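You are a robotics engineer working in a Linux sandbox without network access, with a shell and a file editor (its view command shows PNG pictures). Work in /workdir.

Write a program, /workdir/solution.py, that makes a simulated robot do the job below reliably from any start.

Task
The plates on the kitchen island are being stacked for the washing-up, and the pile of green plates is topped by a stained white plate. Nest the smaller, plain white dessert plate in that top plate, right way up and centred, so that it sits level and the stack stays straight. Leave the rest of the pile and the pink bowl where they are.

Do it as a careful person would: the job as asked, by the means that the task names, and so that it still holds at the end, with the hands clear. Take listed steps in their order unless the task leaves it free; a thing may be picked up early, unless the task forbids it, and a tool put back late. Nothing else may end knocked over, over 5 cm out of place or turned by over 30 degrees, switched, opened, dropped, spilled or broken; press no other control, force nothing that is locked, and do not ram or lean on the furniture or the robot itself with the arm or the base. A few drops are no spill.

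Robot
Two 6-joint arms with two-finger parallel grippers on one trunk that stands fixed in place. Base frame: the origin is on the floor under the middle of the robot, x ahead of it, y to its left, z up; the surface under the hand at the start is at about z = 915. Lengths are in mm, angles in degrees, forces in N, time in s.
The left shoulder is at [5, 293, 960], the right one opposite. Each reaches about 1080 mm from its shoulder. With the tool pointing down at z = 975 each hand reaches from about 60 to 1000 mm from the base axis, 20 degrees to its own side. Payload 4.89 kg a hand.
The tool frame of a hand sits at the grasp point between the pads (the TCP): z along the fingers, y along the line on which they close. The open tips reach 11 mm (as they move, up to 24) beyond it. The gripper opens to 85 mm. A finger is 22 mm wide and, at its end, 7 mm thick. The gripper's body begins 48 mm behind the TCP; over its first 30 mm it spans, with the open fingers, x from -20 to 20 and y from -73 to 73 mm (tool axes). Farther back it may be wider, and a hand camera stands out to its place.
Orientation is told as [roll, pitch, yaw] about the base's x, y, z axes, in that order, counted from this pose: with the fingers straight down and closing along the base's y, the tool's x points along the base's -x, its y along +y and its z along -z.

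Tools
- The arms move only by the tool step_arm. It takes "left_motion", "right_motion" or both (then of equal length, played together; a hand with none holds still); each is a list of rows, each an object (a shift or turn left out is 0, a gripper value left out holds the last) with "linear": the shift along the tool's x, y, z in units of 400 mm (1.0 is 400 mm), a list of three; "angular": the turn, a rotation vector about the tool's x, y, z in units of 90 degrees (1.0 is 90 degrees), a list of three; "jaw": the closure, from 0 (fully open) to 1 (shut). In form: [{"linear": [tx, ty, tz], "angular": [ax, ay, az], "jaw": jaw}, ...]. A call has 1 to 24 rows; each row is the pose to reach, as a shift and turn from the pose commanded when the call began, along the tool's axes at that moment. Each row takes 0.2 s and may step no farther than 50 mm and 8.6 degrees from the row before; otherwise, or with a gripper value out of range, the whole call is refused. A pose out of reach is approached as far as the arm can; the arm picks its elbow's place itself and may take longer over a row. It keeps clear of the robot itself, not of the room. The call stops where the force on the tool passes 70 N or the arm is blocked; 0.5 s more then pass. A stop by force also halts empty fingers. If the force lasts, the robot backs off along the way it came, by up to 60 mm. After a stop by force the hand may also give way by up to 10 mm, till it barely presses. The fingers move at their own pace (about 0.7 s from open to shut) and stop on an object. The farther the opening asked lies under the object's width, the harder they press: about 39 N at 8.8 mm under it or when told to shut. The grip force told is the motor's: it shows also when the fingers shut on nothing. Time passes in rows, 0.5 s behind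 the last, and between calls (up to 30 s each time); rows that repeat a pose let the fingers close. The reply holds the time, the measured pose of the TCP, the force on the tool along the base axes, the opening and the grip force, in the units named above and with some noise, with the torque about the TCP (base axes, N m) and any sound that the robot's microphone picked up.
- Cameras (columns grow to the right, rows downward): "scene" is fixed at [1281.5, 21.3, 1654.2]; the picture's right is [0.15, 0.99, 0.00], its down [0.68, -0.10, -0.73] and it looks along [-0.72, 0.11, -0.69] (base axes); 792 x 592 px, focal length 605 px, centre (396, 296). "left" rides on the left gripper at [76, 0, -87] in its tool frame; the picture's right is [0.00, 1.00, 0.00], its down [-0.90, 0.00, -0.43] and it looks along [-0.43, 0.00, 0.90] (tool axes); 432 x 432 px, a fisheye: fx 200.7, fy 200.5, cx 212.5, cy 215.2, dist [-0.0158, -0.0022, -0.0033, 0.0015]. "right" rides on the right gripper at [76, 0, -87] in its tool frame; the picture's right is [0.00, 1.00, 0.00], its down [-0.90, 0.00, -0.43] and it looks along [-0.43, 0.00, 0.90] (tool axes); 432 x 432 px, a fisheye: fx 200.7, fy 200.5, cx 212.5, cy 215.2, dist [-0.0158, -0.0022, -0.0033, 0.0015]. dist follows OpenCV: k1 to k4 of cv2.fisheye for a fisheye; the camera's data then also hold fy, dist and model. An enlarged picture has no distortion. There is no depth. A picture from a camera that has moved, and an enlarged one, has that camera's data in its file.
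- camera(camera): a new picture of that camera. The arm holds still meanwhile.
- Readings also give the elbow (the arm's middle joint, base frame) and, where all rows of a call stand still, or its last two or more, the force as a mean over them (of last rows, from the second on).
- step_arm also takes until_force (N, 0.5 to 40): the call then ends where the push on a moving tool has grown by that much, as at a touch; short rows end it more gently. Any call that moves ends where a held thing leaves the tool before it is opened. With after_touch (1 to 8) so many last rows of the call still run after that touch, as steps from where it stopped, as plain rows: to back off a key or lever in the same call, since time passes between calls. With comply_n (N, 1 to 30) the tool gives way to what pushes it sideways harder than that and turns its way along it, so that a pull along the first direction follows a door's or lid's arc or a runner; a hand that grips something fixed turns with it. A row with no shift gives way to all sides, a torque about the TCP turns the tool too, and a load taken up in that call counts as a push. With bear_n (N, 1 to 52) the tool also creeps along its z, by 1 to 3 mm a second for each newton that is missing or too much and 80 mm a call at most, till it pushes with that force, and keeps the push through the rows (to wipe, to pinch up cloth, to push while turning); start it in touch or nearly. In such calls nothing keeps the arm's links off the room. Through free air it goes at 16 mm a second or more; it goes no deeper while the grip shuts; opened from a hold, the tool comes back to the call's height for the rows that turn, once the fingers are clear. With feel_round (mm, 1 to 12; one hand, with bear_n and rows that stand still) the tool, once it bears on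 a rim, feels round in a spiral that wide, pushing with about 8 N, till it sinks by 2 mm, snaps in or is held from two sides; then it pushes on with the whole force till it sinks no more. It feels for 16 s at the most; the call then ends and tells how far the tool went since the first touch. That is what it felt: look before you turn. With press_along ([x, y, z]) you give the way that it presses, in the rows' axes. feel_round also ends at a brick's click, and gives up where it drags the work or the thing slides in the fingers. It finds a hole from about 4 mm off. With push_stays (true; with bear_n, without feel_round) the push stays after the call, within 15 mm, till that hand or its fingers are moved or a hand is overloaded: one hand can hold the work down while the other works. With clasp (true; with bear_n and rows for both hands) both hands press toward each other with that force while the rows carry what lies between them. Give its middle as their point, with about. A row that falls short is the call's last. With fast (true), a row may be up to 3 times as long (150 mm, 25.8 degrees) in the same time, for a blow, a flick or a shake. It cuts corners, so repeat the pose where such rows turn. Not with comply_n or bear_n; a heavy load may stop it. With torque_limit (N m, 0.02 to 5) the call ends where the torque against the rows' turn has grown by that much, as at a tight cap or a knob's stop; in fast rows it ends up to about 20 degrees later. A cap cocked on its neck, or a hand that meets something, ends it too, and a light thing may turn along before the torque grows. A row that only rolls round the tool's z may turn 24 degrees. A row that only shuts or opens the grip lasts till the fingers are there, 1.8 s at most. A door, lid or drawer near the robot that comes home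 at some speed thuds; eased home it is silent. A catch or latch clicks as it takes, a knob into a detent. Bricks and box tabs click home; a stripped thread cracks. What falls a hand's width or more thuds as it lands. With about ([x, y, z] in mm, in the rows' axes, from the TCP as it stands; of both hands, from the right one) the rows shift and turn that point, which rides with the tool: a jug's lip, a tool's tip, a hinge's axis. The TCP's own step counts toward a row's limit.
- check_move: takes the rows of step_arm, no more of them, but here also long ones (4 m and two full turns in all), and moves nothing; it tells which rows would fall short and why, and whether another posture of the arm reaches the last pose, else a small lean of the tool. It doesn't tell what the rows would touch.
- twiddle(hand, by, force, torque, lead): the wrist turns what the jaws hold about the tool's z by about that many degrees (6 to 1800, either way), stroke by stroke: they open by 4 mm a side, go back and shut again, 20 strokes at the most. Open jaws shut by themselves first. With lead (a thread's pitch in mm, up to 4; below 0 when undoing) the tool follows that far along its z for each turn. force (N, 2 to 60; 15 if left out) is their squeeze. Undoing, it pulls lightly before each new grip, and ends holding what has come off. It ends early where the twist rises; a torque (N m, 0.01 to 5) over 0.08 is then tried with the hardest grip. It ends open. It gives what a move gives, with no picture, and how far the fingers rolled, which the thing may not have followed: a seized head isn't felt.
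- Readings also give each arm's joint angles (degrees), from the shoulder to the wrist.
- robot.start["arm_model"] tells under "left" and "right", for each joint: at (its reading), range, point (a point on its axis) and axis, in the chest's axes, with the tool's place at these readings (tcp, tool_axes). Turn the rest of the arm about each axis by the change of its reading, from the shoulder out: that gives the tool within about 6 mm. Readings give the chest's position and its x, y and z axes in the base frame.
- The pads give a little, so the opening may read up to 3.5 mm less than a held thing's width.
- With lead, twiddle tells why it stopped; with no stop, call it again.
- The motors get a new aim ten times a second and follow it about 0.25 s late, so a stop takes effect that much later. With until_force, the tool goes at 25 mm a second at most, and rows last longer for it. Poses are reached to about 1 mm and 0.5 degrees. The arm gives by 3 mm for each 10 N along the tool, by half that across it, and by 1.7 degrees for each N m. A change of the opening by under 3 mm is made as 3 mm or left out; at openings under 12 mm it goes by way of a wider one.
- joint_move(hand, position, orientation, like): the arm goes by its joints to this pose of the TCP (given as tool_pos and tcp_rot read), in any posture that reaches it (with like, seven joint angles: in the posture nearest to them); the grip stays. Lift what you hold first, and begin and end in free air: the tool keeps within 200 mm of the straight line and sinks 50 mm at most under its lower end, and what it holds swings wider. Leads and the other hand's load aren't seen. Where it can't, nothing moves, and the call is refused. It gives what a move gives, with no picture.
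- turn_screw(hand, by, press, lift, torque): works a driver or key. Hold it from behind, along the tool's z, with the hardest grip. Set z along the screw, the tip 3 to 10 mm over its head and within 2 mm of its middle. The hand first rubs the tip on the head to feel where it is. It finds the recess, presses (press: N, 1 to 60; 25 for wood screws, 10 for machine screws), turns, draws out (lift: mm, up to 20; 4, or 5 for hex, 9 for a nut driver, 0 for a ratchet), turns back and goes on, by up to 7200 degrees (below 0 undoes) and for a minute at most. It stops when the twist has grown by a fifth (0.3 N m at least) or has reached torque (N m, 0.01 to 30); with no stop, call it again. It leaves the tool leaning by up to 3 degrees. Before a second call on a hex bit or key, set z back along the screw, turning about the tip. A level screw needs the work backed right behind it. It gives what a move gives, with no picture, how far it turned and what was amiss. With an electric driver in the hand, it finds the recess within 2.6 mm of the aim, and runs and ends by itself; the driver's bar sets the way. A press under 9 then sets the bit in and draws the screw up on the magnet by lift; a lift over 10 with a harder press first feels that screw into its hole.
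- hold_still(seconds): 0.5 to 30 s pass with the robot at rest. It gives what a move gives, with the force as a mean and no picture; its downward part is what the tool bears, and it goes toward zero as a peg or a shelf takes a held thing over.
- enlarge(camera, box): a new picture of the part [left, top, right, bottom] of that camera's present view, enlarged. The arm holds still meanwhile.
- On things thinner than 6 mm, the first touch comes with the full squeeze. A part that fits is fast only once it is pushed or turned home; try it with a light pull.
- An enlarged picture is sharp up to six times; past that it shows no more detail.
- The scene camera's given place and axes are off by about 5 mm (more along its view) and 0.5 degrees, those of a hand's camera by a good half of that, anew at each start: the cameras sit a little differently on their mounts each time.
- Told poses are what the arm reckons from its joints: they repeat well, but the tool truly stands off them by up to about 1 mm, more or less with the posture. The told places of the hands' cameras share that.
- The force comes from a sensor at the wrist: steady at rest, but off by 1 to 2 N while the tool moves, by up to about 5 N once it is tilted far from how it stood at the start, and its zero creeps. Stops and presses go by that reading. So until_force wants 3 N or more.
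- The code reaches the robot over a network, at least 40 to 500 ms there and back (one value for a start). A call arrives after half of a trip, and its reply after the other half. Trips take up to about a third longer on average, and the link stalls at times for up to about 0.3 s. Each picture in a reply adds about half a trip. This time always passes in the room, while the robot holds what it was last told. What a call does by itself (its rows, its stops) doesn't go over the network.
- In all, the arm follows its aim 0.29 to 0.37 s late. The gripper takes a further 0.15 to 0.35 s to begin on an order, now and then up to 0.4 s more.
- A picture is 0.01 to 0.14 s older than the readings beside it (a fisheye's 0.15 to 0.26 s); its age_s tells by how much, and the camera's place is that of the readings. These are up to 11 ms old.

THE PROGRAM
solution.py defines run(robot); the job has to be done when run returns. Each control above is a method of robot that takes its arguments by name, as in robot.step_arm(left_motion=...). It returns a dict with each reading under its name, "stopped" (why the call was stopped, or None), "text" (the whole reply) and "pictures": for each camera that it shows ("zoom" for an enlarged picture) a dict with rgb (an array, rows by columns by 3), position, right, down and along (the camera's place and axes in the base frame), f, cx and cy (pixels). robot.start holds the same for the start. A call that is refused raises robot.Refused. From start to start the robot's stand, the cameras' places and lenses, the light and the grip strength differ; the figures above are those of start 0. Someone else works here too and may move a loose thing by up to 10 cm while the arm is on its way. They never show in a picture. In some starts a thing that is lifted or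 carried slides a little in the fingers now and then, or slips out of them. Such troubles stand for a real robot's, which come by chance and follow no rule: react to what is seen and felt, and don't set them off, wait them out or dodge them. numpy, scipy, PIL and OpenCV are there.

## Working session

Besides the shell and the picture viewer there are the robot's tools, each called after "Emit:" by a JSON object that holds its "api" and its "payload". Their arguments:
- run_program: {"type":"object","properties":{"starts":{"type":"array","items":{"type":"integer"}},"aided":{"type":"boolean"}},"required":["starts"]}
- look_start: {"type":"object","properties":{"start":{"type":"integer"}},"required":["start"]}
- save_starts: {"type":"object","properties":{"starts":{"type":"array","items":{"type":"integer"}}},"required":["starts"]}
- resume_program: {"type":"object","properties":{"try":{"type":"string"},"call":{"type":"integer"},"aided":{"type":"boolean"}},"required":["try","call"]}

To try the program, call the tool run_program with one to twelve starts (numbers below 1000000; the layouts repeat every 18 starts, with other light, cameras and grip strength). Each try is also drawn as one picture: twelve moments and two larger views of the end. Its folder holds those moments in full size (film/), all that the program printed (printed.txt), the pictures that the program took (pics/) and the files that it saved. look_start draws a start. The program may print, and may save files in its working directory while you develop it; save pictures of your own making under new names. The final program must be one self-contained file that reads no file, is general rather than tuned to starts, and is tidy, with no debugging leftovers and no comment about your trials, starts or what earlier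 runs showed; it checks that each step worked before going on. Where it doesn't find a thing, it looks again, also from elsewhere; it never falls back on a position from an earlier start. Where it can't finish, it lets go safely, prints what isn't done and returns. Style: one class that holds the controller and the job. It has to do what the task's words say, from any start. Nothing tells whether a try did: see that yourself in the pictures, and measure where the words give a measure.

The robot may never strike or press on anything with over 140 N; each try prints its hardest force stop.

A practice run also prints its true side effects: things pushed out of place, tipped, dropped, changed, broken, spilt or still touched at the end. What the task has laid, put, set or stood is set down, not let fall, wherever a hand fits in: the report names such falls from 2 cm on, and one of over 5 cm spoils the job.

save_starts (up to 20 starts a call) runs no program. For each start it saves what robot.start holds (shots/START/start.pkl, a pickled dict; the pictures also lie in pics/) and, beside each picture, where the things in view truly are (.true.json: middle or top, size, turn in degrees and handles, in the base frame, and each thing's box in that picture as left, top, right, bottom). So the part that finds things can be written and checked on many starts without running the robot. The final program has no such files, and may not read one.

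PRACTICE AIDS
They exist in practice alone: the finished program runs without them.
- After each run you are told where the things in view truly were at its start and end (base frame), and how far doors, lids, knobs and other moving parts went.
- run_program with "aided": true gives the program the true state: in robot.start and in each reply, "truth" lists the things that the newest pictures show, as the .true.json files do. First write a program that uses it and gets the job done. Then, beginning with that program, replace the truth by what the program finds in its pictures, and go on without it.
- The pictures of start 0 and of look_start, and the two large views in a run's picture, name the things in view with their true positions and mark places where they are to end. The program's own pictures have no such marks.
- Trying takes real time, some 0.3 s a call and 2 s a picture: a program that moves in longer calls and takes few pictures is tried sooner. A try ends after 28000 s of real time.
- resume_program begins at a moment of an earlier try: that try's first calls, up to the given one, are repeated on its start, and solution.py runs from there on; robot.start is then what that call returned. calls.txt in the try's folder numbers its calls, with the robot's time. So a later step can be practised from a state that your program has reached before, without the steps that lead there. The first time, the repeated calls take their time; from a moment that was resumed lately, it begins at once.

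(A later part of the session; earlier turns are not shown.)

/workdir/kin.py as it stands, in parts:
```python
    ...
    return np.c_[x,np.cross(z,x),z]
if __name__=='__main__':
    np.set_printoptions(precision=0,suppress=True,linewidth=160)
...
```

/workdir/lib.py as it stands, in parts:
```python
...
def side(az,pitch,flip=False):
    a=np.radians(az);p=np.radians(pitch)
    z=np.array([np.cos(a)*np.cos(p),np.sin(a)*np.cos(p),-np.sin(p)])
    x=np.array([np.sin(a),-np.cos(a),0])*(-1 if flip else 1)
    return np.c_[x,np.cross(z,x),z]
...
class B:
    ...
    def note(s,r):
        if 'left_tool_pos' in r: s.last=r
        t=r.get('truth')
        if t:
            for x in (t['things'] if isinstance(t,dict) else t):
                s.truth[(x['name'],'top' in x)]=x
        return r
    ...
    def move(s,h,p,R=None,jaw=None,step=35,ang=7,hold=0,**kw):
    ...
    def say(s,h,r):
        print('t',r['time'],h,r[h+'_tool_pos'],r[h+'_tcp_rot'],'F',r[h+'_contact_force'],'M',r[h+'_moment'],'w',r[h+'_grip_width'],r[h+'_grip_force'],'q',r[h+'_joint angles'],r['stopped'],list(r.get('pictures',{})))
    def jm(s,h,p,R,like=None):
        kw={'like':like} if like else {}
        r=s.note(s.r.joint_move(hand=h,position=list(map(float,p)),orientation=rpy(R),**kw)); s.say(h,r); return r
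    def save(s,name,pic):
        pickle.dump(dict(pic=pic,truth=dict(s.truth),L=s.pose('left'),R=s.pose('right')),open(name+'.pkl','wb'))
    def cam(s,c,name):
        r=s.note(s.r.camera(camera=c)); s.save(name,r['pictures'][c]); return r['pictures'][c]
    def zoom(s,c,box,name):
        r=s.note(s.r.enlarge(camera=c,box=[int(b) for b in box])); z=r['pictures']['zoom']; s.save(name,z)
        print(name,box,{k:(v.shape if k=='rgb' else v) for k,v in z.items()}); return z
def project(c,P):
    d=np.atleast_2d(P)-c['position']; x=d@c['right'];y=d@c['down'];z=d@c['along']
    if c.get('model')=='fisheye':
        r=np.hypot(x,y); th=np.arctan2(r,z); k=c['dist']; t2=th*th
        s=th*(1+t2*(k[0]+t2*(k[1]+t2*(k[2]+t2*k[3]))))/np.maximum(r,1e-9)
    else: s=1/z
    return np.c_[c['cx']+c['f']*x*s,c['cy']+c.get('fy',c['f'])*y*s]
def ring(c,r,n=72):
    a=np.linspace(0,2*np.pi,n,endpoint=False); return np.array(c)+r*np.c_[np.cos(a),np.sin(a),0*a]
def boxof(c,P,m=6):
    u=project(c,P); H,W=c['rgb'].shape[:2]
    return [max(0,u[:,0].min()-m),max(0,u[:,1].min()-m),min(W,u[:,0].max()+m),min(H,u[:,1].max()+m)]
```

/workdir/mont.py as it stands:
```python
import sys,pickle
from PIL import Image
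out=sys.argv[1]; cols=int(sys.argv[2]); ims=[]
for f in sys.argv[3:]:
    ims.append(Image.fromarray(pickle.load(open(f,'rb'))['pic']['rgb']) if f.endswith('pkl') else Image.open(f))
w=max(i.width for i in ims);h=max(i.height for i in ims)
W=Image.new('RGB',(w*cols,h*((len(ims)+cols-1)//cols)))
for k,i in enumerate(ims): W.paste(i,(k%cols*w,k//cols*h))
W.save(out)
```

View /workdir/v.png

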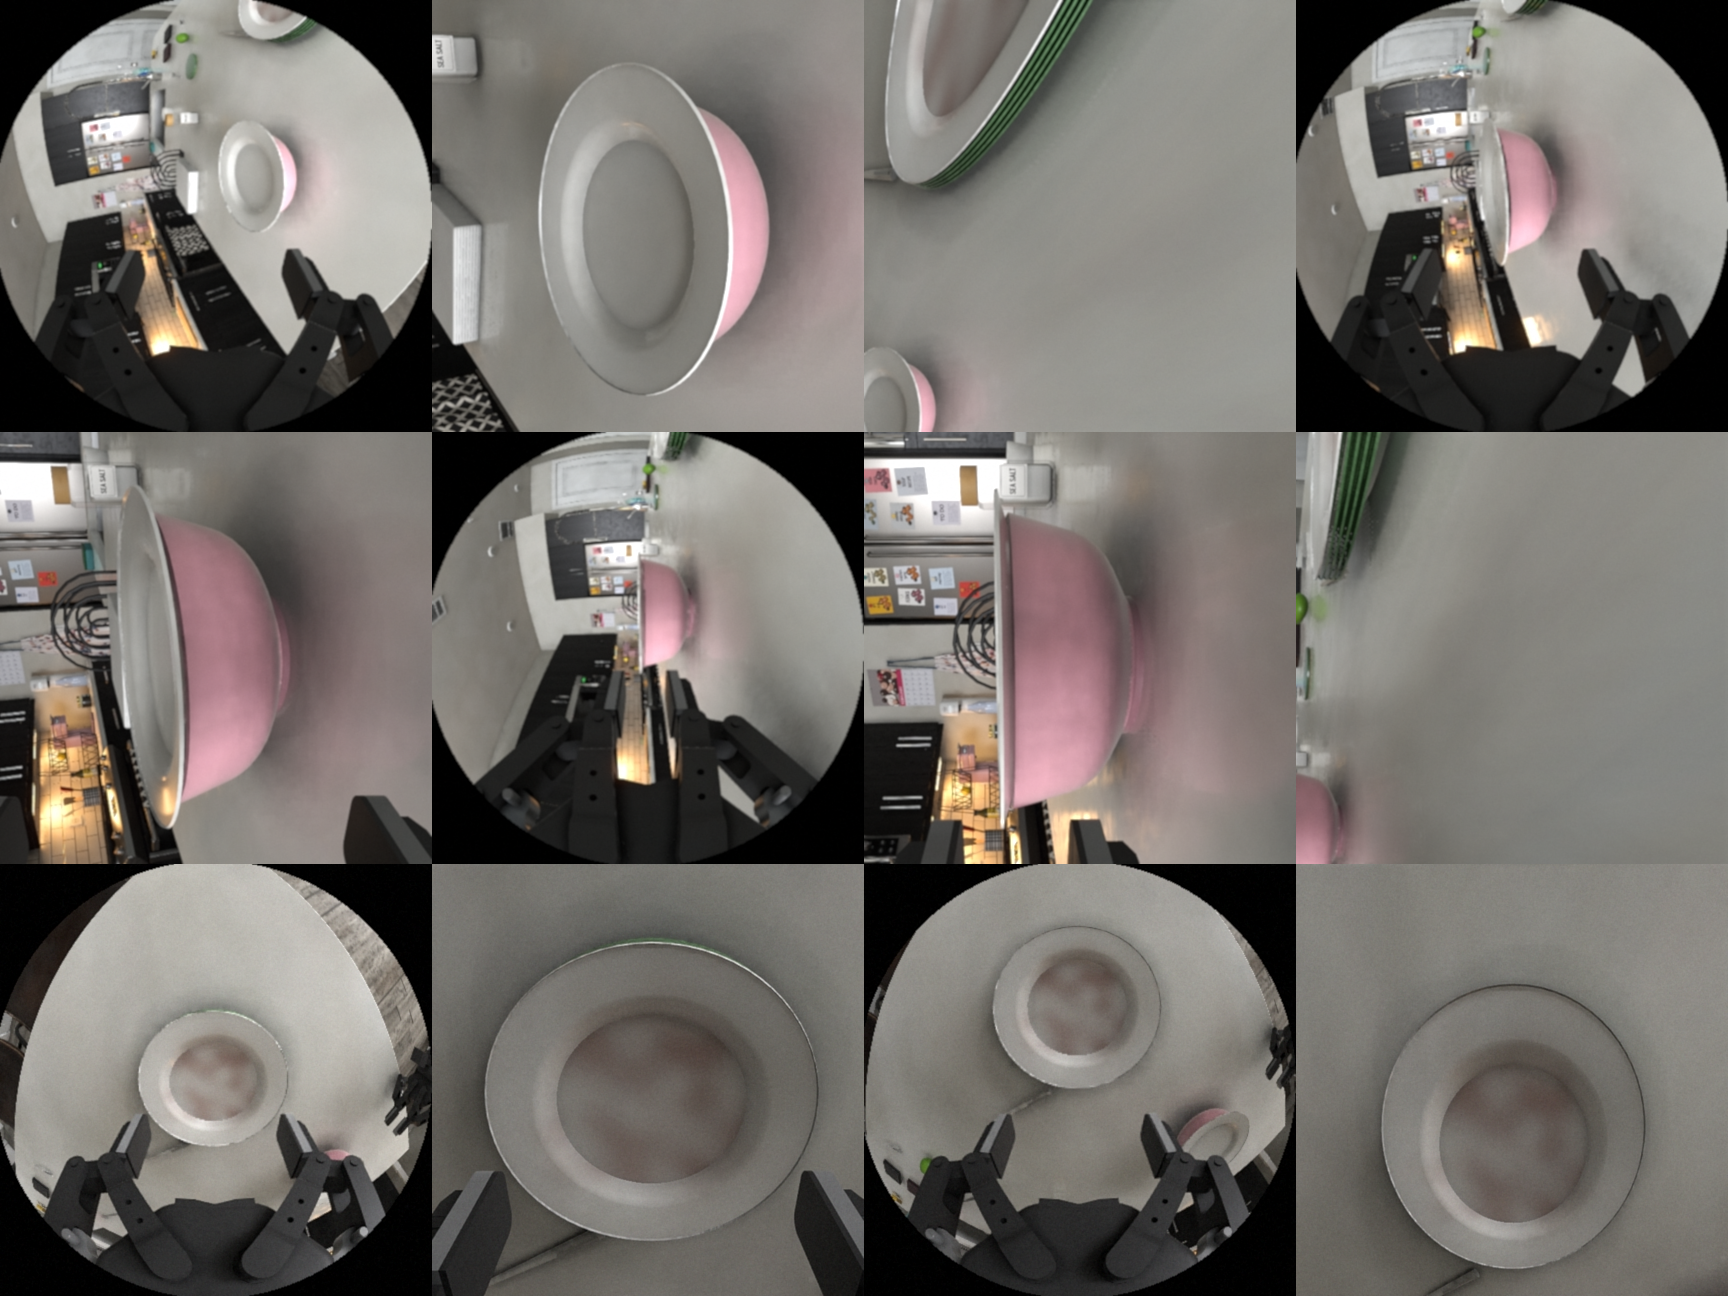

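View /workdir/v2.png

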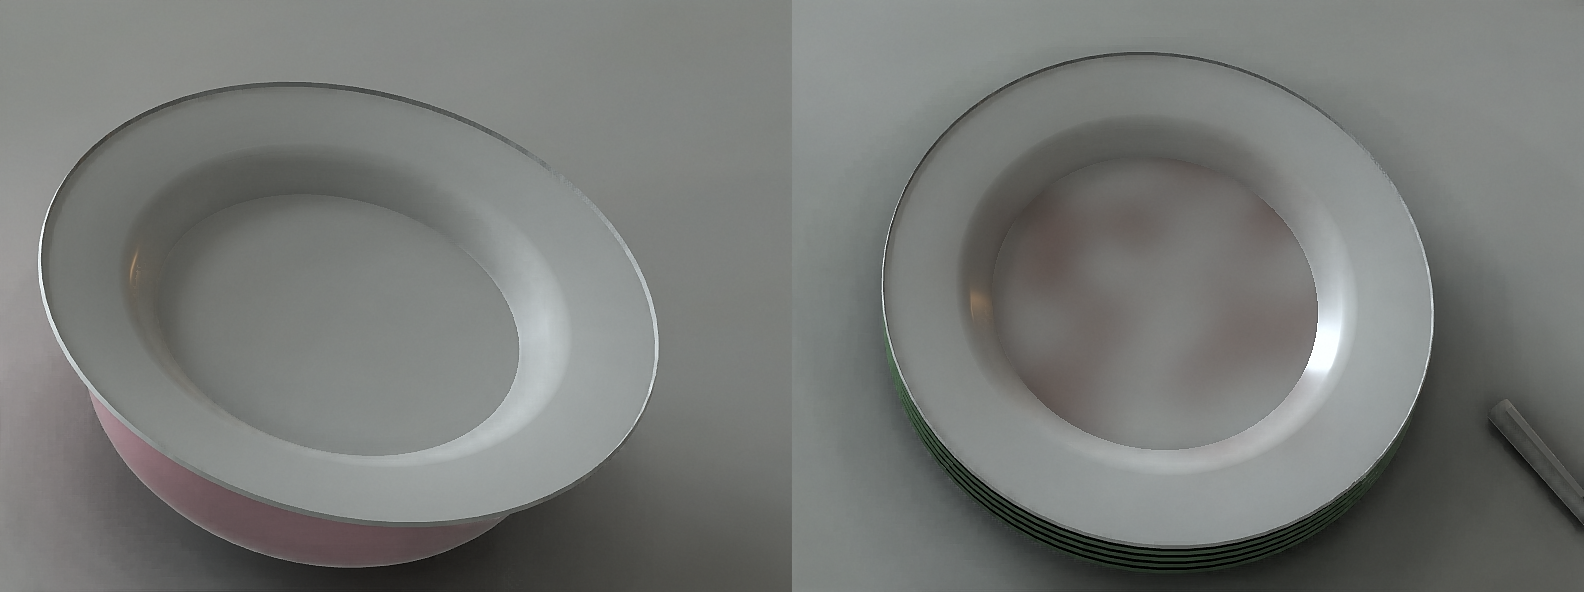

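```bash
cd /workdir; cat > an1.py <<'E'
import pickle,numpy as np,cv2
from lib import *
D='runs/002_start2/'
def L(n): return pickle.load(open(D+n+'.pkl','rb'))
for k,v in L('r2z')['truth'].items(): print(k,v)
def topview(c,C,z,half=110,res=4):
    g=np.arange(-half*res,half*res)/res
    X,Y=np.meshgrid(g,g)
    u=project(c,np.c_[X.ravel()+C[0],Y.ravel()+C[1],np.full(X.size,z)]).astype(np.float32)
    return cv2.remap(c['rgb'],u[:,0].reshape(X.shape),u[:,1].reshape(X.shape),cv2.INTER_CUBIC)
def sideview(c,C,half=100,res=8):
    d=np.array(C[:2])-c['position'][:2]; d/=np.linalg.norm(d); e=np.array([d[1],-d[0],0])
    X,Z=np.meshgrid(np.arange(-half*res,half*res)/res,1000-np.arange(0,95*res)/res)
    P=np.array([C[0],C[1],0])+X.ravel()[:,None]*e+Z.ravel()[:,None]*np.array([0,0,1])
    u=project(c,P).astype(np.float32)
    im=cv2.remap(c['rgb'],u[:,0].reshape(X.shape),u[:,1].reshape(X.shape),cv2.INTER_CUBIC)
    for x in range(-100,101,10): cv2.line(im,((x+half)*res,0),((x+half)*res,20),(255,0,0),1); cv2.putText(im,str(x),((x+half)*res,35),0,.4,(255,255,0))
    for z in range(910,1000,10): cv2.line(im,(0,(1000-z)*res),(20,(1000-z)*res),(255,0,0),1); cv2.putText(im,str(z),(22,(1000-z)*res),0,.4,(255,255,0))
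    return im
if __name__=='__main__':
    cv2.imwrite('v.png',sideview(L('l3z')['pic'],(933,127))[...,::-1])
E
python3 an1.py
```

```text
('snack plate', False) {'name': 'snack plate', 'centre': [933.0, 127.0, 976.0], 'size': [170.0, 170.0, 21.0], 'yaw': -135.0, 'tilt': 0, 'foot_top_z': [965.0, 986.0]}
('lunch plate', True) {'name': 'lunch plate', 'top': [721.0, -113.0, 940.0], 'size': [94.0, 94.0], 'yaw': -135.0}
('lunch plate', False) {'name': 'lunch plate', 'centre': [721.0, -113.0, 945.0], 'size': [196.0, 196.0, 21.0], 'yaw': -135.0, 'tilt': 0, 'foot_top_z': [935.0, 956.0]}
('side plate', False) {'name': 'side plate', 'centre': [721.0, -113.0, 925.0], 'size': [196.0, 196.0, 21.0], 'yaw': -135.0, 'tilt': 0, 'foot_top_z': [915.0, 936.0]}
('cereal bowl', False) {'name': 'cereal bowl', 'centre': [933.0, 127.0, 946.0], 'size': [150.0, 146.0, 63.0], 'yaw': -135.0, 'tilt': 0, 'foot_top_z': [915.0, 978.0]}
('pen', False) {'name': 'pen', 'centre': [877.0, -212.0, 919.0], 'size': [142.0, 9.0, 9.0], 'yaw': -60.0, 'tilt': 0, 'foot_top_z': [915.0, 924.0]}
('spice jar', False) {'name': 'spice jar', 'centre': [1177.0, -166.0, 966.0], 'size': [42.0, 42.0, 102.0], 'yaw': -115.0, 'tilt': 0, 'foot_top_z': [915.0, 1017.0]}
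('coaster', False) {'name': 'coaster', 'centre': [1103.0, -354.0, 919.0], 'size': [100.0, 100.0, 9.0], 'yaw': -135.0, 'tilt': 0, 'foot_top_z': [915.0, 924.0]}
```

View /workdir/v.png

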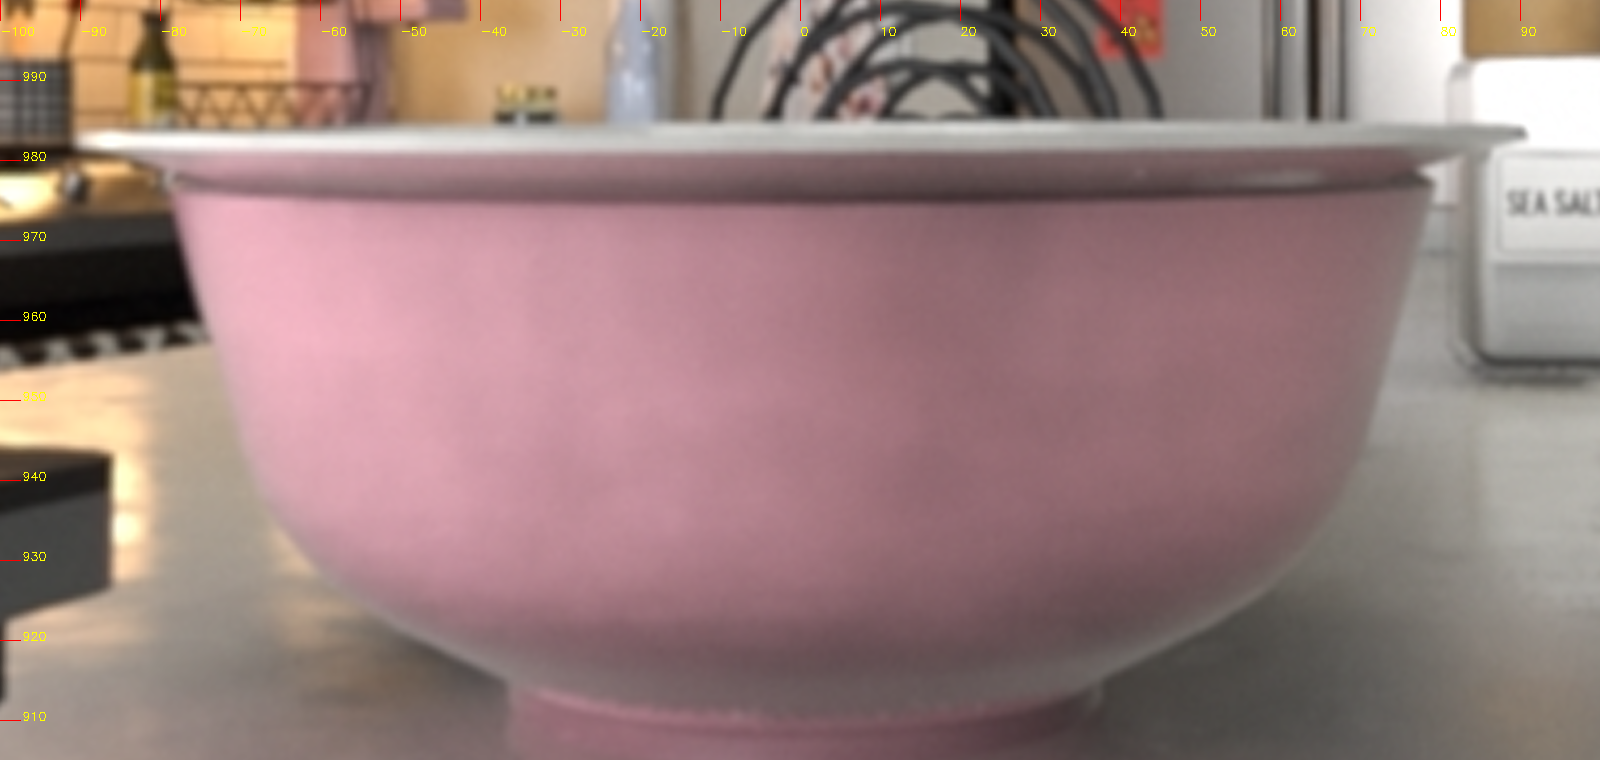

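```bash
cd /workdir; cat >> lib.py <<'E'
def tr(b,names=('snack plate','cereal bowl','lunch plate')):
    print('   TRUE',[(n,b.truth[(n,False)]['centre'],b.truth[(n,False)]['tilt'],b.truth[(n,False)]['foot_top_z']) for n in names if (n,False) in b.truth])
E
sed -i "s/        print(name,box,{k:(v.shape if k=='rgb' else v) for k,v in z.items()}); return z/        return z/; s/,'q',r\[h+'_joint angles'\],r\['stopped'\],list(r.get('pictures',{})))/,r['stopped'])/" lib.py
cat > ex2.py <<'E'
def run(robot):
    b=B(robot)
    P=np.array(b.truth[('snack plate',False)]['centre'])+[0,0,8.5]
    S=np.array(b.truth[('lunch plate',True)]['top'])+[0,0,16]
    az=-45; h=np.array([np.cos(np.radians(az)),np.sin(np.radians(az)),0]); R=side(az,17); z=R[:,2]
    E=P-h*85
    b.jm('left',E-z*80+[0,0,100],R,like=[0,35,0,80,30,-60,-95])
    G=E-z*(24-10)+[0,0,1.0]
    b.move('left',G-z*30,R,jaw=0.74,hold=2)
    b.move('left',G,R,step=8,hold=2); b.move('left',G,R,step=8,hold=2)
    c=b.cam('left','a'); tr(b); b.zoom('left',[152,170,272,290],'az')
    b.move('left',G,R,jaw=1,hold=4)
    c=b.cam('left','b'); tr(b); b.zoom('left',[152,170,272,290],'bz')
    b.move('left',G+[0,0,8],R,step=2,hold=3)
    c=b.cam('left','c'); tr(b)
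    b.move('left',G+[0,0,25],R,step=4,hold=3)
    c=b.cam('left','d'); tr(b); b.zoom('left',[122,100,302,280],'dz')
    b.say('left',b.note(robot.hold_still(seconds=5)))
    c=b.cam('left','e'); tr(b)
    sc=b.cam('scene','s'); b.zoom('scene',boxof(sc,ring(P+[0,0,25],110),10),'sz')
E
cat lib.py ex2.py > solution.py
```

```text
(no output)
```

Emit:
{"api": "run_program", "payload": {"starts": [2], "aided": true}}

```text
start 2: the program ran to its end; ended at 25 s after 18 calls; force stops 0; side effects: snack plate is still touched; picture: runs/003_start2/film.png
truly, at the start (base frame, mm): snack plate middle [933.0, 127.0, 976.0], turned -135.0 degrees; lunch plate top [721.0, -113.0, 940.0], turned -135.0 degrees; lunch plate middle [721.0, -113.0, 945.0], turned -135.0 degrees; side plate middle [721.0, -113.0, 940.0], turned -135.0 degrees; side plate middle [721.0, -113.0, 935.0], turned -135.0 degrees; side plate middle [721.0, -113.0, 930.0], turned -135.0 degrees; side plate middle [721.0, -113.0, 925.0], turned -135.0 degrees
truly, at the end (base frame, mm): snack plate middle [933.0, 129.0, 987.0], turned -135.0 degrees; lunch plate top [721.0, -113.0, 940.0], turned -135.0 degrees; cereal bowl middle [933.0, 127.0, 946.0], turned -135.0 degrees; lunch plate middle [721.0, -113.0, 945.0], turned -135.0 degrees; side plate middle [721.0, -113.0, 940.0], turned -135.0 degrees; side plate middle [721.0, -113.0, 935.0], turned -135.0 degrees; side plate middle [721.0, -113.0, 930.0], turned -135.0 degrees; side plate middle [721.0, -113.0, 925.0], turned -135.0 degrees; pen middle [877.0, -212.0, 919.0], turned -60.0 degrees
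t 3.4 left [818.7, 241.3, 1107.4] [-73.2, -0.1, 44.7] F [-3.1, -2.6, 0.2] M [0.06, -0.17, 0.58] w 85.2 0.1 None
t 5.5 left [842.8, 217.0, 998.8] [-73.0, -0.1, 45.4] F [-3.0, -2.2, 0.2] M [0.03, -0.16, 0.54] w 22.3 0.1 None
t 7.7 left [863.8, 196.5, 989.3] [-72.6, 0.3, 44.8] F [-3.0, -2.1, 0.0] M [0.01, -0.16, 0.52] w 22.3 0.1 None
t 9.1 left [863.8, 196.6, 989.4] [-73.0, 0.0, 44.8] F [-3.2, -2.2, 0.1] M [0.02, -0.17, 0.54] w 22.3 0.1 None
   TRUE [('snack plate', [933.0, 127.0, 976.0], 0, [965.0, 986.0]), ('cereal bowl', [933.0, 127.0, 946.0], 0, [915.0, 978.0]), ('lunch plate', [721.0, -113.0, 945.0], 0, [935.0, 956.0])]
t 11.6 left [862.6, 196.6, 990.0] [-73.0, 0.1, 45.3] F [-3.0, -1.8, -0.4] M [-0.07, -0.2, 0.49] w 4.3 18.9 None
   TRUE [('snack plate', [934.0, 127.0, 976.0], 1, [965.0, 988.0]), ('cereal bowl', [933.0, 127.0, 946.0], 0, [915.0, 978.0]), ('lunch plate', [721.0, -113.0, 945.0], 0, [935.0, 956.0])]
t 14.6 left [863.6, 196.8, 997.6] [-73.0, -0.3, 44.8] F [-2.9, -2.4, -2.1] M [0.02, -0.16, 0.55] w 4.8 18.6 None
   TRUE [('snack plate', [934.0, 127.0, 980.0], 3, [963.0, 996.0]), ('cereal bowl', [933.0, 127.0, 946.0], 0, [915.0, 978.0]), ('lunch plate', [721.0, -113.0, 945.0], 0, [935.0, 956.0])]
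t 17.4 left [863.5, 196.5, 1014.2] [-73.0, 0.1, 45.3] F [-3.1, -2.3, -2.9] M [0.02, -0.18, 0.51] w 5.3 19.8 None
   TRUE [('snack plate', [933.0, 129.0, 987.0], 10, [962.0, 1013.0]), ('cereal bowl', [933.0, 127.0, 946.0], 0, [915.0, 978.0]), ('lunch plate', [721.0, -113.0, 945.0], 0, [935.0, 956.0])]
t 23.8 left [863.5, 196.5, 1014.3] [-73.0, 0.1, 45.3] F [-3.2, -1.8, -2.3] M [-0.01, -0.19, 0.5] w 5.3 19.0 None
   TRUE [('snack plate', [933.0, 129.0, 987.0], 10, [962.0, 1013.0]), ('cereal bowl', [933.0, 127.0, 946.0], 0, [915.0, 978.0]), ('lunch plate', [721.0, -113.0, 945.0], 0, [935.0, 956.0])]
```

```bash
cd /workdir/runs/003_start2; python3 ../../mont.py ../../v.png 4 a.pkl az.pkl b.pkl bz.pkl c.pkl d.pkl dz.pkl e.pkl; python3 - <<'E'
from PIL import Image; import pickle
a=Image.open('/workdir/v.png'); W=Image.new('RGB',(a.width,a.height+592)); W.paste(a,(0,0))
W.paste(Image.fromarray(pickle.load(open('sz.pkl','rb'))['pic']['rgb']),(0,a.height));W.paste(Image.fromarray(pickle.load(open('s.pkl','rb'))['pic']['rgb']),(800,a.height)); W.save('/workdir/v.png')
E
```

```text
(no output)
```

View /workdir/v.png

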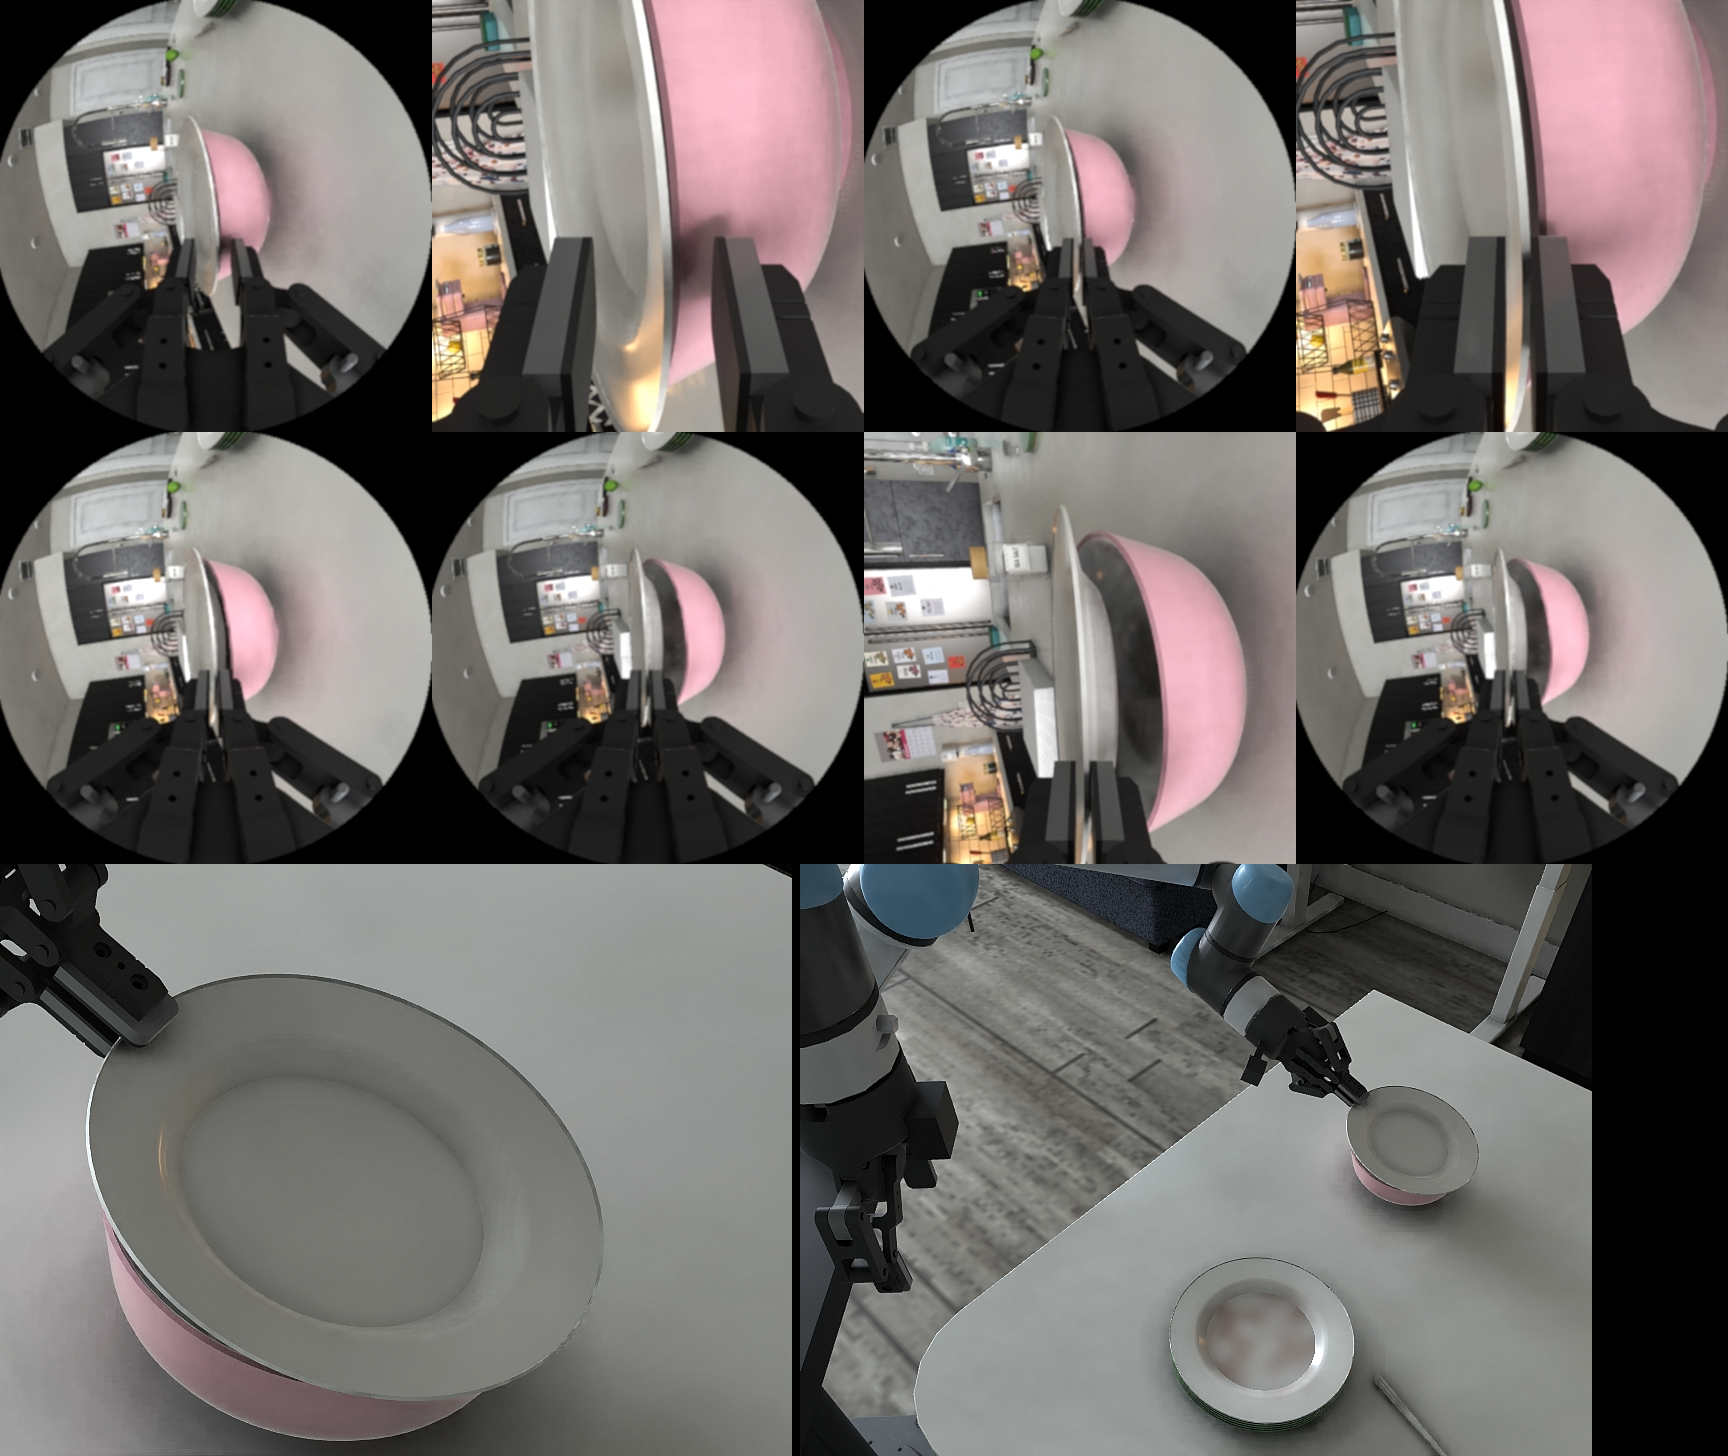

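```bash
cd /workdir; cat > ex3.py <<'E'
def run(robot):
    r=robot.step_arm(left_motion=[{'jaw':1.0}]*6,right_motion=[{'jaw':1.0}]*6)
    r=robot.hold_still(seconds=1)
    print(r['left_grip_width'],r['left_grip_force'],r['right_grip_width'],r['right_grip_force'],r['time'])
E
cat lib.py ex3.py > solution.py
```

```text
(no output)
```

Emit:
{"api": "run_program", "payload": {"starts": [0,1,2,3,4,5], "aided": true}}

```text
start 0: the program ran to its end; ended at 5 s after 2 calls; force stops 0; side effects: none; picture: runs/004_start0/film.png
truly, at the start (base frame, mm): snack plate middle [969.0, 163.0, 976.0], turned -135.0 degrees; lunch plate top [757.0, -78.0, 940.0], turned -135.0 degrees; lunch plate middle [757.0, -78.0, 945.0], turned -135.0 degrees; side plate middle [757.0, -78.0, 940.0], turned -135.0 degrees; side plate middle [757.0, -78.0, 935.0], turned -135.0 degrees; side plate middle [757.0, -78.0, 930.0], turned -135.0 degrees; side plate middle [757.0, -78.0, 925.0], turned -135.0 degrees
truly, at the end (base frame, mm): snack plate middle [969.0, 163.0, 976.0], turned -135.0 degrees; lunch plate top [757.0, -78.0, 940.0], turned -135.0 degrees; lunch plate middle [757.0, -78.0, 945.0], turned -135.0 degrees; side plate middle [757.0, -78.0, 940.0], turned -135.0 degrees; side plate middle [757.0, -78.0, 935.0], turned -135.0 degrees; side plate middle [757.0, -78.0, 930.0], turned -135.0 degrees; side plate middle [757.0, -78.0, 925.0], turned -135.0 degrees
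0.0 31.3 0.0 28.5 4.6

start 1: the program ran to its end; ended at 5 s after 2 calls; force stops 0; side effects: none; picture: runs/004_start1/film.png
truly, at the start (base frame, mm): snack plate middle [898.0, 163.0, 976.0], turned -135.0 degrees; lunch plate top [686.0, -78.0, 940.0], turned -135.0 degrees; lunch plate middle [686.0, -78.0, 945.0], turned -135.0 degrees; side plate middle [686.0, -78.0, 940.0], turned -135.0 degrees; side plate middle [686.0, -78.0, 935.0], turned -135.0 degrees; side plate middle [686.0, -78.0, 930.0], turned -135.0 degrees; side plate middle [686.0, -78.0, 925.0], turned -135.0 degrees; pen middle [841.0, -177.0, 919.0], turned -60.0 degrees
truly, at the end (base frame, mm): snack plate middle [898.0, 163.0, 976.0], turned -135.0 degrees; lunch plate top [686.0, -78.0, 940.0], turned -135.0 degrees; lunch plate middle [686.0, -78.0, 945.0], turned -135.0 degrees; side plate middle [686.0, -78.0, 940.0], turned -135.0 degrees; side plate middle [686.0, -78.0, 935.0], turned -135.0 degrees; side plate middle [686.0, -78.0, 930.0], turned -135.0 degrees; side plate middle [686.0, -78.0, 925.0], turned -135.0 degrees; pen middle [841.0, -177.0, 919.0], turned -60.0 degrees
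0.0 25.8 0.0 27.4 4.5

start 2: the program ran to its end; ended at 5 s after 2 calls; force stops 0; side effects: none; picture: runs/004_start2/film.png
truly, at the start (base frame, mm): snack plate middle [933.0, 127.0, 976.0], turned -135.0 degrees; lunch plate top [721.0, -113.0, 940.0], turned -135.0 degrees; lunch plate middle [721.0, -113.0, 945.0], turned -135.0 degrees; side plate middle [721.0, -113.0, 940.0], turned -135.0 degrees; side plate middle [721.0, -113.0, 935.0], turned -135.0 degrees; side plate middle [721.0, -113.0, 930.0], turned -135.0 degrees; side plate middle [721.0, -113.0, 925.0], turned -135.0 degrees
truly, at the end (base frame, mm): snack plate middle [933.0, 127.0, 976.0], turned -135.0 degrees; lunch plate top [721.0, -113.0, 940.0], turned -135.0 degrees; lunch plate middle [721.0, -113.0, 945.0], turned -135.0 degrees; side plate middle [721.0, -113.0, 940.0], turned -135.0 degrees; side plate middle [721.0, -113.0, 935.0], turned -135.0 degrees; side plate middle [721.0, -113.0, 930.0], turned -135.0 degrees; side plate middle [721.0, -113.0, 925.0], turned -135.0 degrees
0.0 15.7 0.0 17.1 4.9

start 3: the program ran to its end; ended at 4 s after 2 calls; force stops 0; side effects: none; picture: runs/004_start3/film.png
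truly, at the start (base frame, mm): snack plate middle [933.0, 198.0, 976.0], turned -135.0 degrees; lunch plate top [721.0, -42.0, 940.0], turned -135.0 degrees; lunch plate middle [721.0, -42.0, 945.0], turned -135.0 degrees; side plate middle [721.0, -42.0, 940.0], turned -135.0 degrees; side plate middle [721.0, -42.0, 935.0], turned -135.0 degrees; side plate middle [721.0, -42.0, 930.0], turned -135.0 degrees; side plate middle [721.0, -42.0, 925.0], turned -135.0 degrees
truly, at the end (base frame, mm): snack plate middle [933.0, 198.0, 976.0], turned -135.0 degrees; lunch plate top [721.0, -42.0, 940.0], turned -135.0 degrees; lunch plate middle [721.0, -42.0, 945.0], turned -135.0 degrees; side plate middle [721.0, -42.0, 940.0], turned -135.0 degrees; side plate middle [721.0, -42.0, 935.0], turned -135.0 degrees; side plate middle [721.0, -42.0, 930.0], turned -135.0 degrees; side plate middle [721.0, -42.0, 925.0], turned -135.0 degrees
0.0 19.2 0.0 16.8 4.3

start 4: the program ran to its end; ended at 5 s after 2 calls; force stops 0; side effects: none; picture: runs/004_start4/film.png
truly, at the start (base frame, mm): snack plate middle [969.0, 163.0, 976.0], turned -135.0 degrees; lunch plate top [757.0, -78.0, 940.0], turned -135.0 degrees
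truly, at the end (base frame, mm): snack plate middle [969.0, 163.0, 976.0], turned -135.0 degrees; lunch plate top [757.0, -78.0, 940.0], turned -135.0 degrees
0.0 19.1 0.0 18.3 5.0

start 5: the program ran to its end; ended at 5 s after 2 calls; force stops 0; side effects: none; picture: runs/004_start5/film.png
truly, at the start (base frame, mm): snack plate middle [898.0, 163.0, 976.0], turned -135.0 degrees; lunch plate top [686.0, -78.0, 940.0], turned -135.0 degrees; lunch plate middle [686.0, -78.0, 945.0], turned -135.0 degrees; side plate middle [686.0, -78.0, 940.0], turned -135.0 degrees; side plate middle [686.0, -78.0, 935.0], turned -135.0 degrees; side plate middle [686.0, -78.0, 930.0], turned -135.0 degrees; side plate middle [686.0, -78.0, 925.0], turned -135.0 degrees
truly, at the end (base frame, mm): snack plate middle [898.0, 163.0, 976.0], turned -135.0 degrees; lunch plate top [686.0, -78.0, 940.0], turned -135.0 degrees; lunch plate middle [686.0, -78.0, 945.0], turned -135.0 degrees; side plate middle [686.0, -78.0, 940.0], turned -135.0 degrees; side plate middle [686.0, -78.0, 935.0], turned -135.0 degrees; side plate middle [686.0, -78.0, 930.0], turned -135.0 degrees; side plate middle [686.0, -78.0, 925.0], turned -135.0 degrees
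0.0 25.2 0.0 24.7 4.6
```

```bash
cd /workdir; cat > ex4.py <<'E'
def run(robot):
    b=B(robot)
    P=np.array(b.truth[('snack plate',False)]['centre'])+[0,0,8.5]
    S=np.array(b.truth[('lunch plate',True)]['top'])+[0,0,16]
    az=-45; h=np.array([np.cos(np.radians(az)),np.sin(np.radians(az)),0]); R=side(az,15); z=R[:,2]
    E=P-h*85
    b.jm('left',E-z*80+[0,0,100],R,like=[0,35,0,80,30,-60,-95])
    G=E-z*(24-9)+[0,0,1.0]
    b.move('left',G-z*30,R,jaw=0.78,hold=2)
    b.move('left',G,R,step=8,hold=2)
    b.say('left',b.note(robot.hold_still(seconds=1)))
    b.move('left',G,R,jaw=1,hold=4)
    c=b.cam('left','b'); tr(b)
    b.move('left',G+[0,0,3],R,step=3)
    G2=G+[0,0,4]-h*11
    b.move('left',G2,R,step=2,hold=1)
    c=b.cam('left','c'); tr(b)
    b.move('left',G2+[0,0,3],R,jaw=0.82,hold=4)
    c=b.cam('left','d'); tr(b); b.zoom('left',[122,100,302,280],'dz')
    G3=G2+z*11+[0,0,1]
    b.move('left',G3+[0,0,2],R,step=3,hold=1)
    c=b.cam('left','e'); tr(b)
    b.move('left',G3,R,jaw=1,hold=4)
    c=b.cam('left','f'); tr(b)
    b.move('left',G3+[0,0,15],R,step=3,hold=1)
    c=b.cam('left','g'); tr(b)
    b.move('left',G3+[0,0,45],R,step=4,hold=1)
    c=b.cam('left','h'); tr(b); b.zoom('left',[122,100,302,280],'hz')
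    b.say('left',b.note(robot.hold_still(seconds=10)))
    c=b.cam('left','i'); tr(b)
    sc=b.cam('scene','s'); b.zoom('scene',boxof(sc,ring(P+[0,0,25],110),10),'sz')
E
cat lib.py ex4.py > solution.py
```

```text
(no output)
```

Emit:
{"api": "run_program", "payload": {"starts": [2], "aided": true}}

```text
start 2: the program ran to its end; ended at 40 s after 25 calls; force stops 0; side effects: snack plate is still touched; picture: runs/005_start2/film.png
truly, at the start (base frame, mm): snack plate middle [933.0, 127.0, 976.0], turned -135.0 degrees; lunch plate top [721.0, -113.0, 940.0], turned -135.0 degrees; lunch plate middle [721.0, -113.0, 945.0], turned -135.0 degrees; side plate middle [721.0, -113.0, 940.0], turned -135.0 degrees; side plate middle [721.0, -113.0, 935.0], turned -135.0 degrees; side plate middle [721.0, -113.0, 930.0], turned -135.0 degrees; side plate middle [721.0, -113.0, 925.0], turned -135.0 degrees
truly, at the end (base frame, mm): snack plate middle [928.0, 132.0, 1024.0], turned -135.0 degrees; lunch plate top [721.0, -113.0, 940.0], turned -135.0 degrees; cereal bowl middle [933.0, 127.0, 946.0], turned -135.0 degrees; lunch plate middle [721.0, -113.0, 945.0], turned -135.0 degrees; side plate middle [721.0, -113.0, 940.0], turned -135.0 degrees; side plate middle [721.0, -113.0, 935.0], turned -135.0 degrees; side plate middle [721.0, -113.0, 930.0], turned -135.0 degrees; side plate middle [721.0, -113.0, 925.0], turned -135.0 degrees; pen middle [877.0, -212.0, 919.0], turned -60.0 degrees
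62.5, 197.7, 989.7] [-74.6, 0.3, 44.9] F [-3.0, -1.7, 0.0] M [0.05, -0.11, 0.48] w 4.3 18.9 None
   TRUE [('snack plate', [933.0, 128.0, 976.0], 1, [965.0, 988.0]), ('cereal bowl', [933.0, 127.0, 946.0], 0, [915.0, 978.0]), ('lunch plate', [721.0, -113.0, 945.0], 0, [935.0, 956.0])]
t 12.7 left [863.0, 197.4, 991.7] [-75.0, -0.2, 45.2] F [-3.3, -2.1, -1.3] M [0.1, -0.1, 0.45] w 4.8 19.2 None
t 14.9 left [855.2, 204.4, 993.9] [-75.0, -0.3, 45.3] F [-2.3, -2.8, -1.4] M [0.07, -0.12, 0.56] w 4.8 19.1 None
   TRUE [('snack plate', [926.0, 135.0, 977.0], 3, [961.0, 993.0]), ('cereal bowl', [933.0, 127.0, 946.0], 0, [915.0, 978.0]), ('lunch plate', [721.0, -113.0, 945.0], 0, [935.0, 956.0])]
t 17.1 left [854.1, 205.4, 996.6] [-75.1, 0.2, 44.9] F [-3.1, -2.0, -0.3] M [-0.02, -0.21, 0.5] w 16.1 0.1 None
   TRUE [('snack plate', [928.0, 133.0, 976.0], 2, [963.0, 989.0]), ('cereal bowl', [933.0, 127.0, 946.0], 0, [915.0, 978.0]), ('lunch plate', [721.0, -113.0, 945.0], 0, [935.0, 956.0])]
t 19.7 left [862.5, 197.4, 993.2] [-75.1, 0.2, 44.9] F [-3.1, -2.3, -0.1] M [-0.02, -0.18, 0.54] w 16.1 0.1 None
   TRUE [('snack plate', [928.0, 133.0, 976.0], 2, [963.0, 989.0]), ('cereal bowl', [933.0, 127.0, 946.0], 0, [915.0, 978.0]), ('lunch plate', [721.0, -113.0, 945.0], 0, [935.0, 956.0])]
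t 21.9 left [862.5, 197.5, 991.6] [-74.4, -0.2, 44.9] F [-3.0, -2.3, -0.2] M [0.14, -0.06, 0.54] w 4.8 19.1 None
   TRUE [('snack plate', [928.0, 132.0, 977.0], 3, [962.0, 992.0]), ('cereal bowl', [933.0, 127.0, 946.0], 0, [915.0, 978.0]), ('lunch plate', [721.0, -113.0, 945.0], 0, [935.0, 956.0])]
t 24.2 left [862.4, 198.7, 1006.9] [-75.3, -0.1, 44.9] F [-2.6, -2.2, -2.9] M [0.1, -0.05, 0.47] w 4.8 19.0 None
   TRUE [('snack plate', [928.0, 133.0, 994.0], 2, [981.0, 1007.0]), ('cereal bowl', [933.0, 127.0, 946.0], 0, [915.0, 978.0]), ('lunch plate', [721.0, -113.0, 945.0], 0, [935.0, 956.0])]
t 27.2 left [862.0, 197.4, 1036.2] [-75.2, 0.3, 45.4] F [-3.1, -2.0, -3.0] M [0.08, -0.08, 0.49] w 4.8 18.8 None
   TRUE [('snack plate', [928.0, 132.0, 1023.0], 2, [1010.0, 1036.0]), ('cereal bowl', [933.0, 127.0, 946.0], 0, [915.0, 978.0]), ('lunch plate', [721.0, -113.0, 945.0], 0, [935.0, 956.0])]
t 38.6 left [862.0, 197.4, 1036.2] [-75.2, 0.3, 45.4] F [-2.9, -2.2, -3.0] M [0.09, -0.08, 0.5] w 4.8 19.1 None
   TRUE [('snack plate', [928.0, 132.0, 1024.0], 1, [1011.0, 1036.0]), ('cereal bowl', [933.0, 127.0, 946.0], 0, [915.0, 978.0]), ('lunch plate', [721.0, -113.0, 945.0], 0, [935.0, 956.0])]
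```

```bash
cd /workdir/runs/005_start2; python3 ../../mont.py ../../v.png 3 dz.pkl hz.pkl sz.pkl;  python3 - <<'E'
from PIL import Image; import pickle
W=Image.new('RGB',(432*2+792,592))
for f,x in (('dz',0),('hz',432),('sz',864)): W.paste(Image.fromarray(pickle.load(open(f+'.pkl','rb'))['pic']['rgb']),(x,0))
W.save('/workdir/v.png')
E
```

```text
(no output)
```

View /workdir/v.png

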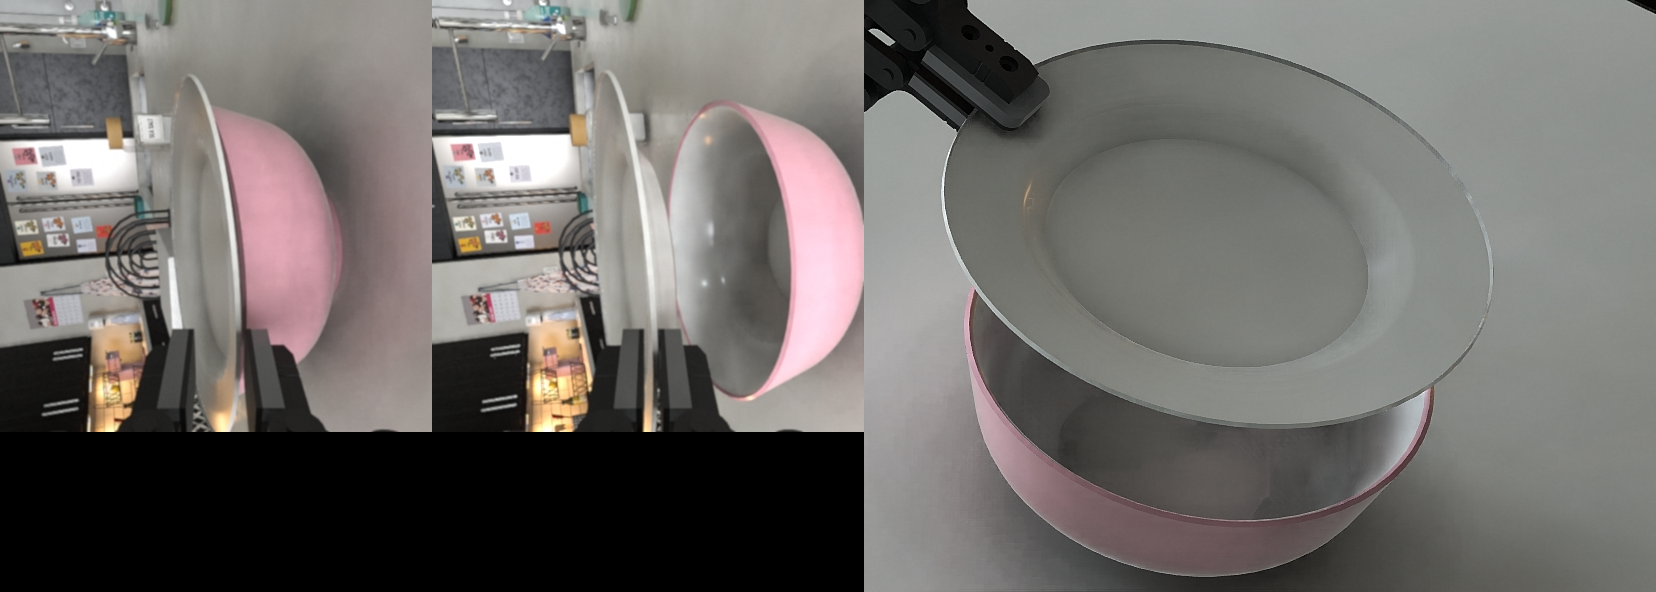

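```bash
cd /workdir; cat > an2.py <<'E'
import pickle,numpy as np,cv2
from lib import *
def L(n): return pickle.load(open('runs/'+n+'.pkl','rb'))
def toolview(d,x=11,res=7):
    c=d['pic'];p,R=d['L']
    Y,Z=np.meshgrid(np.arange(-55*res,55*res)/res,35-np.arange(0,100*res)/res)
    P=p+np.c_[np.full(Y.size,x),Y.ravel(),Z.ravel()]@R.T
    u=project(c,P).astype(np.float32)
    im=cv2.remap(c['rgb'],u[:,0].reshape(Y.shape),u[:,1].reshape(Y.shape),cv2.INTER_CUBIC)
    im=(255*(im/255.)**.55).astype(np.uint8)
    for y in range(-50,51,10): cv2.line(im,((y+55)*res,0),((y+55)*res,700),(255,0,0),1); cv2.putText(im,str(y),((y+55)*res,15),0,.4,(255,255,0))
    for z in range(-60,31,10): cv2.line(im,(0,(35-z)*res),(770,(35-z)*res),(255,0,0),1); cv2.putText(im,str(z),(2,(35-z)*res),0,.4,(255,255,0))
    return im
cv2.imwrite('v.png',np.hstack([toolview(L('003_start2/bz')),toolview(L('003_start2/e'))])[...,::-1])
E
python3 an2.py
```

```text
(no output)
```

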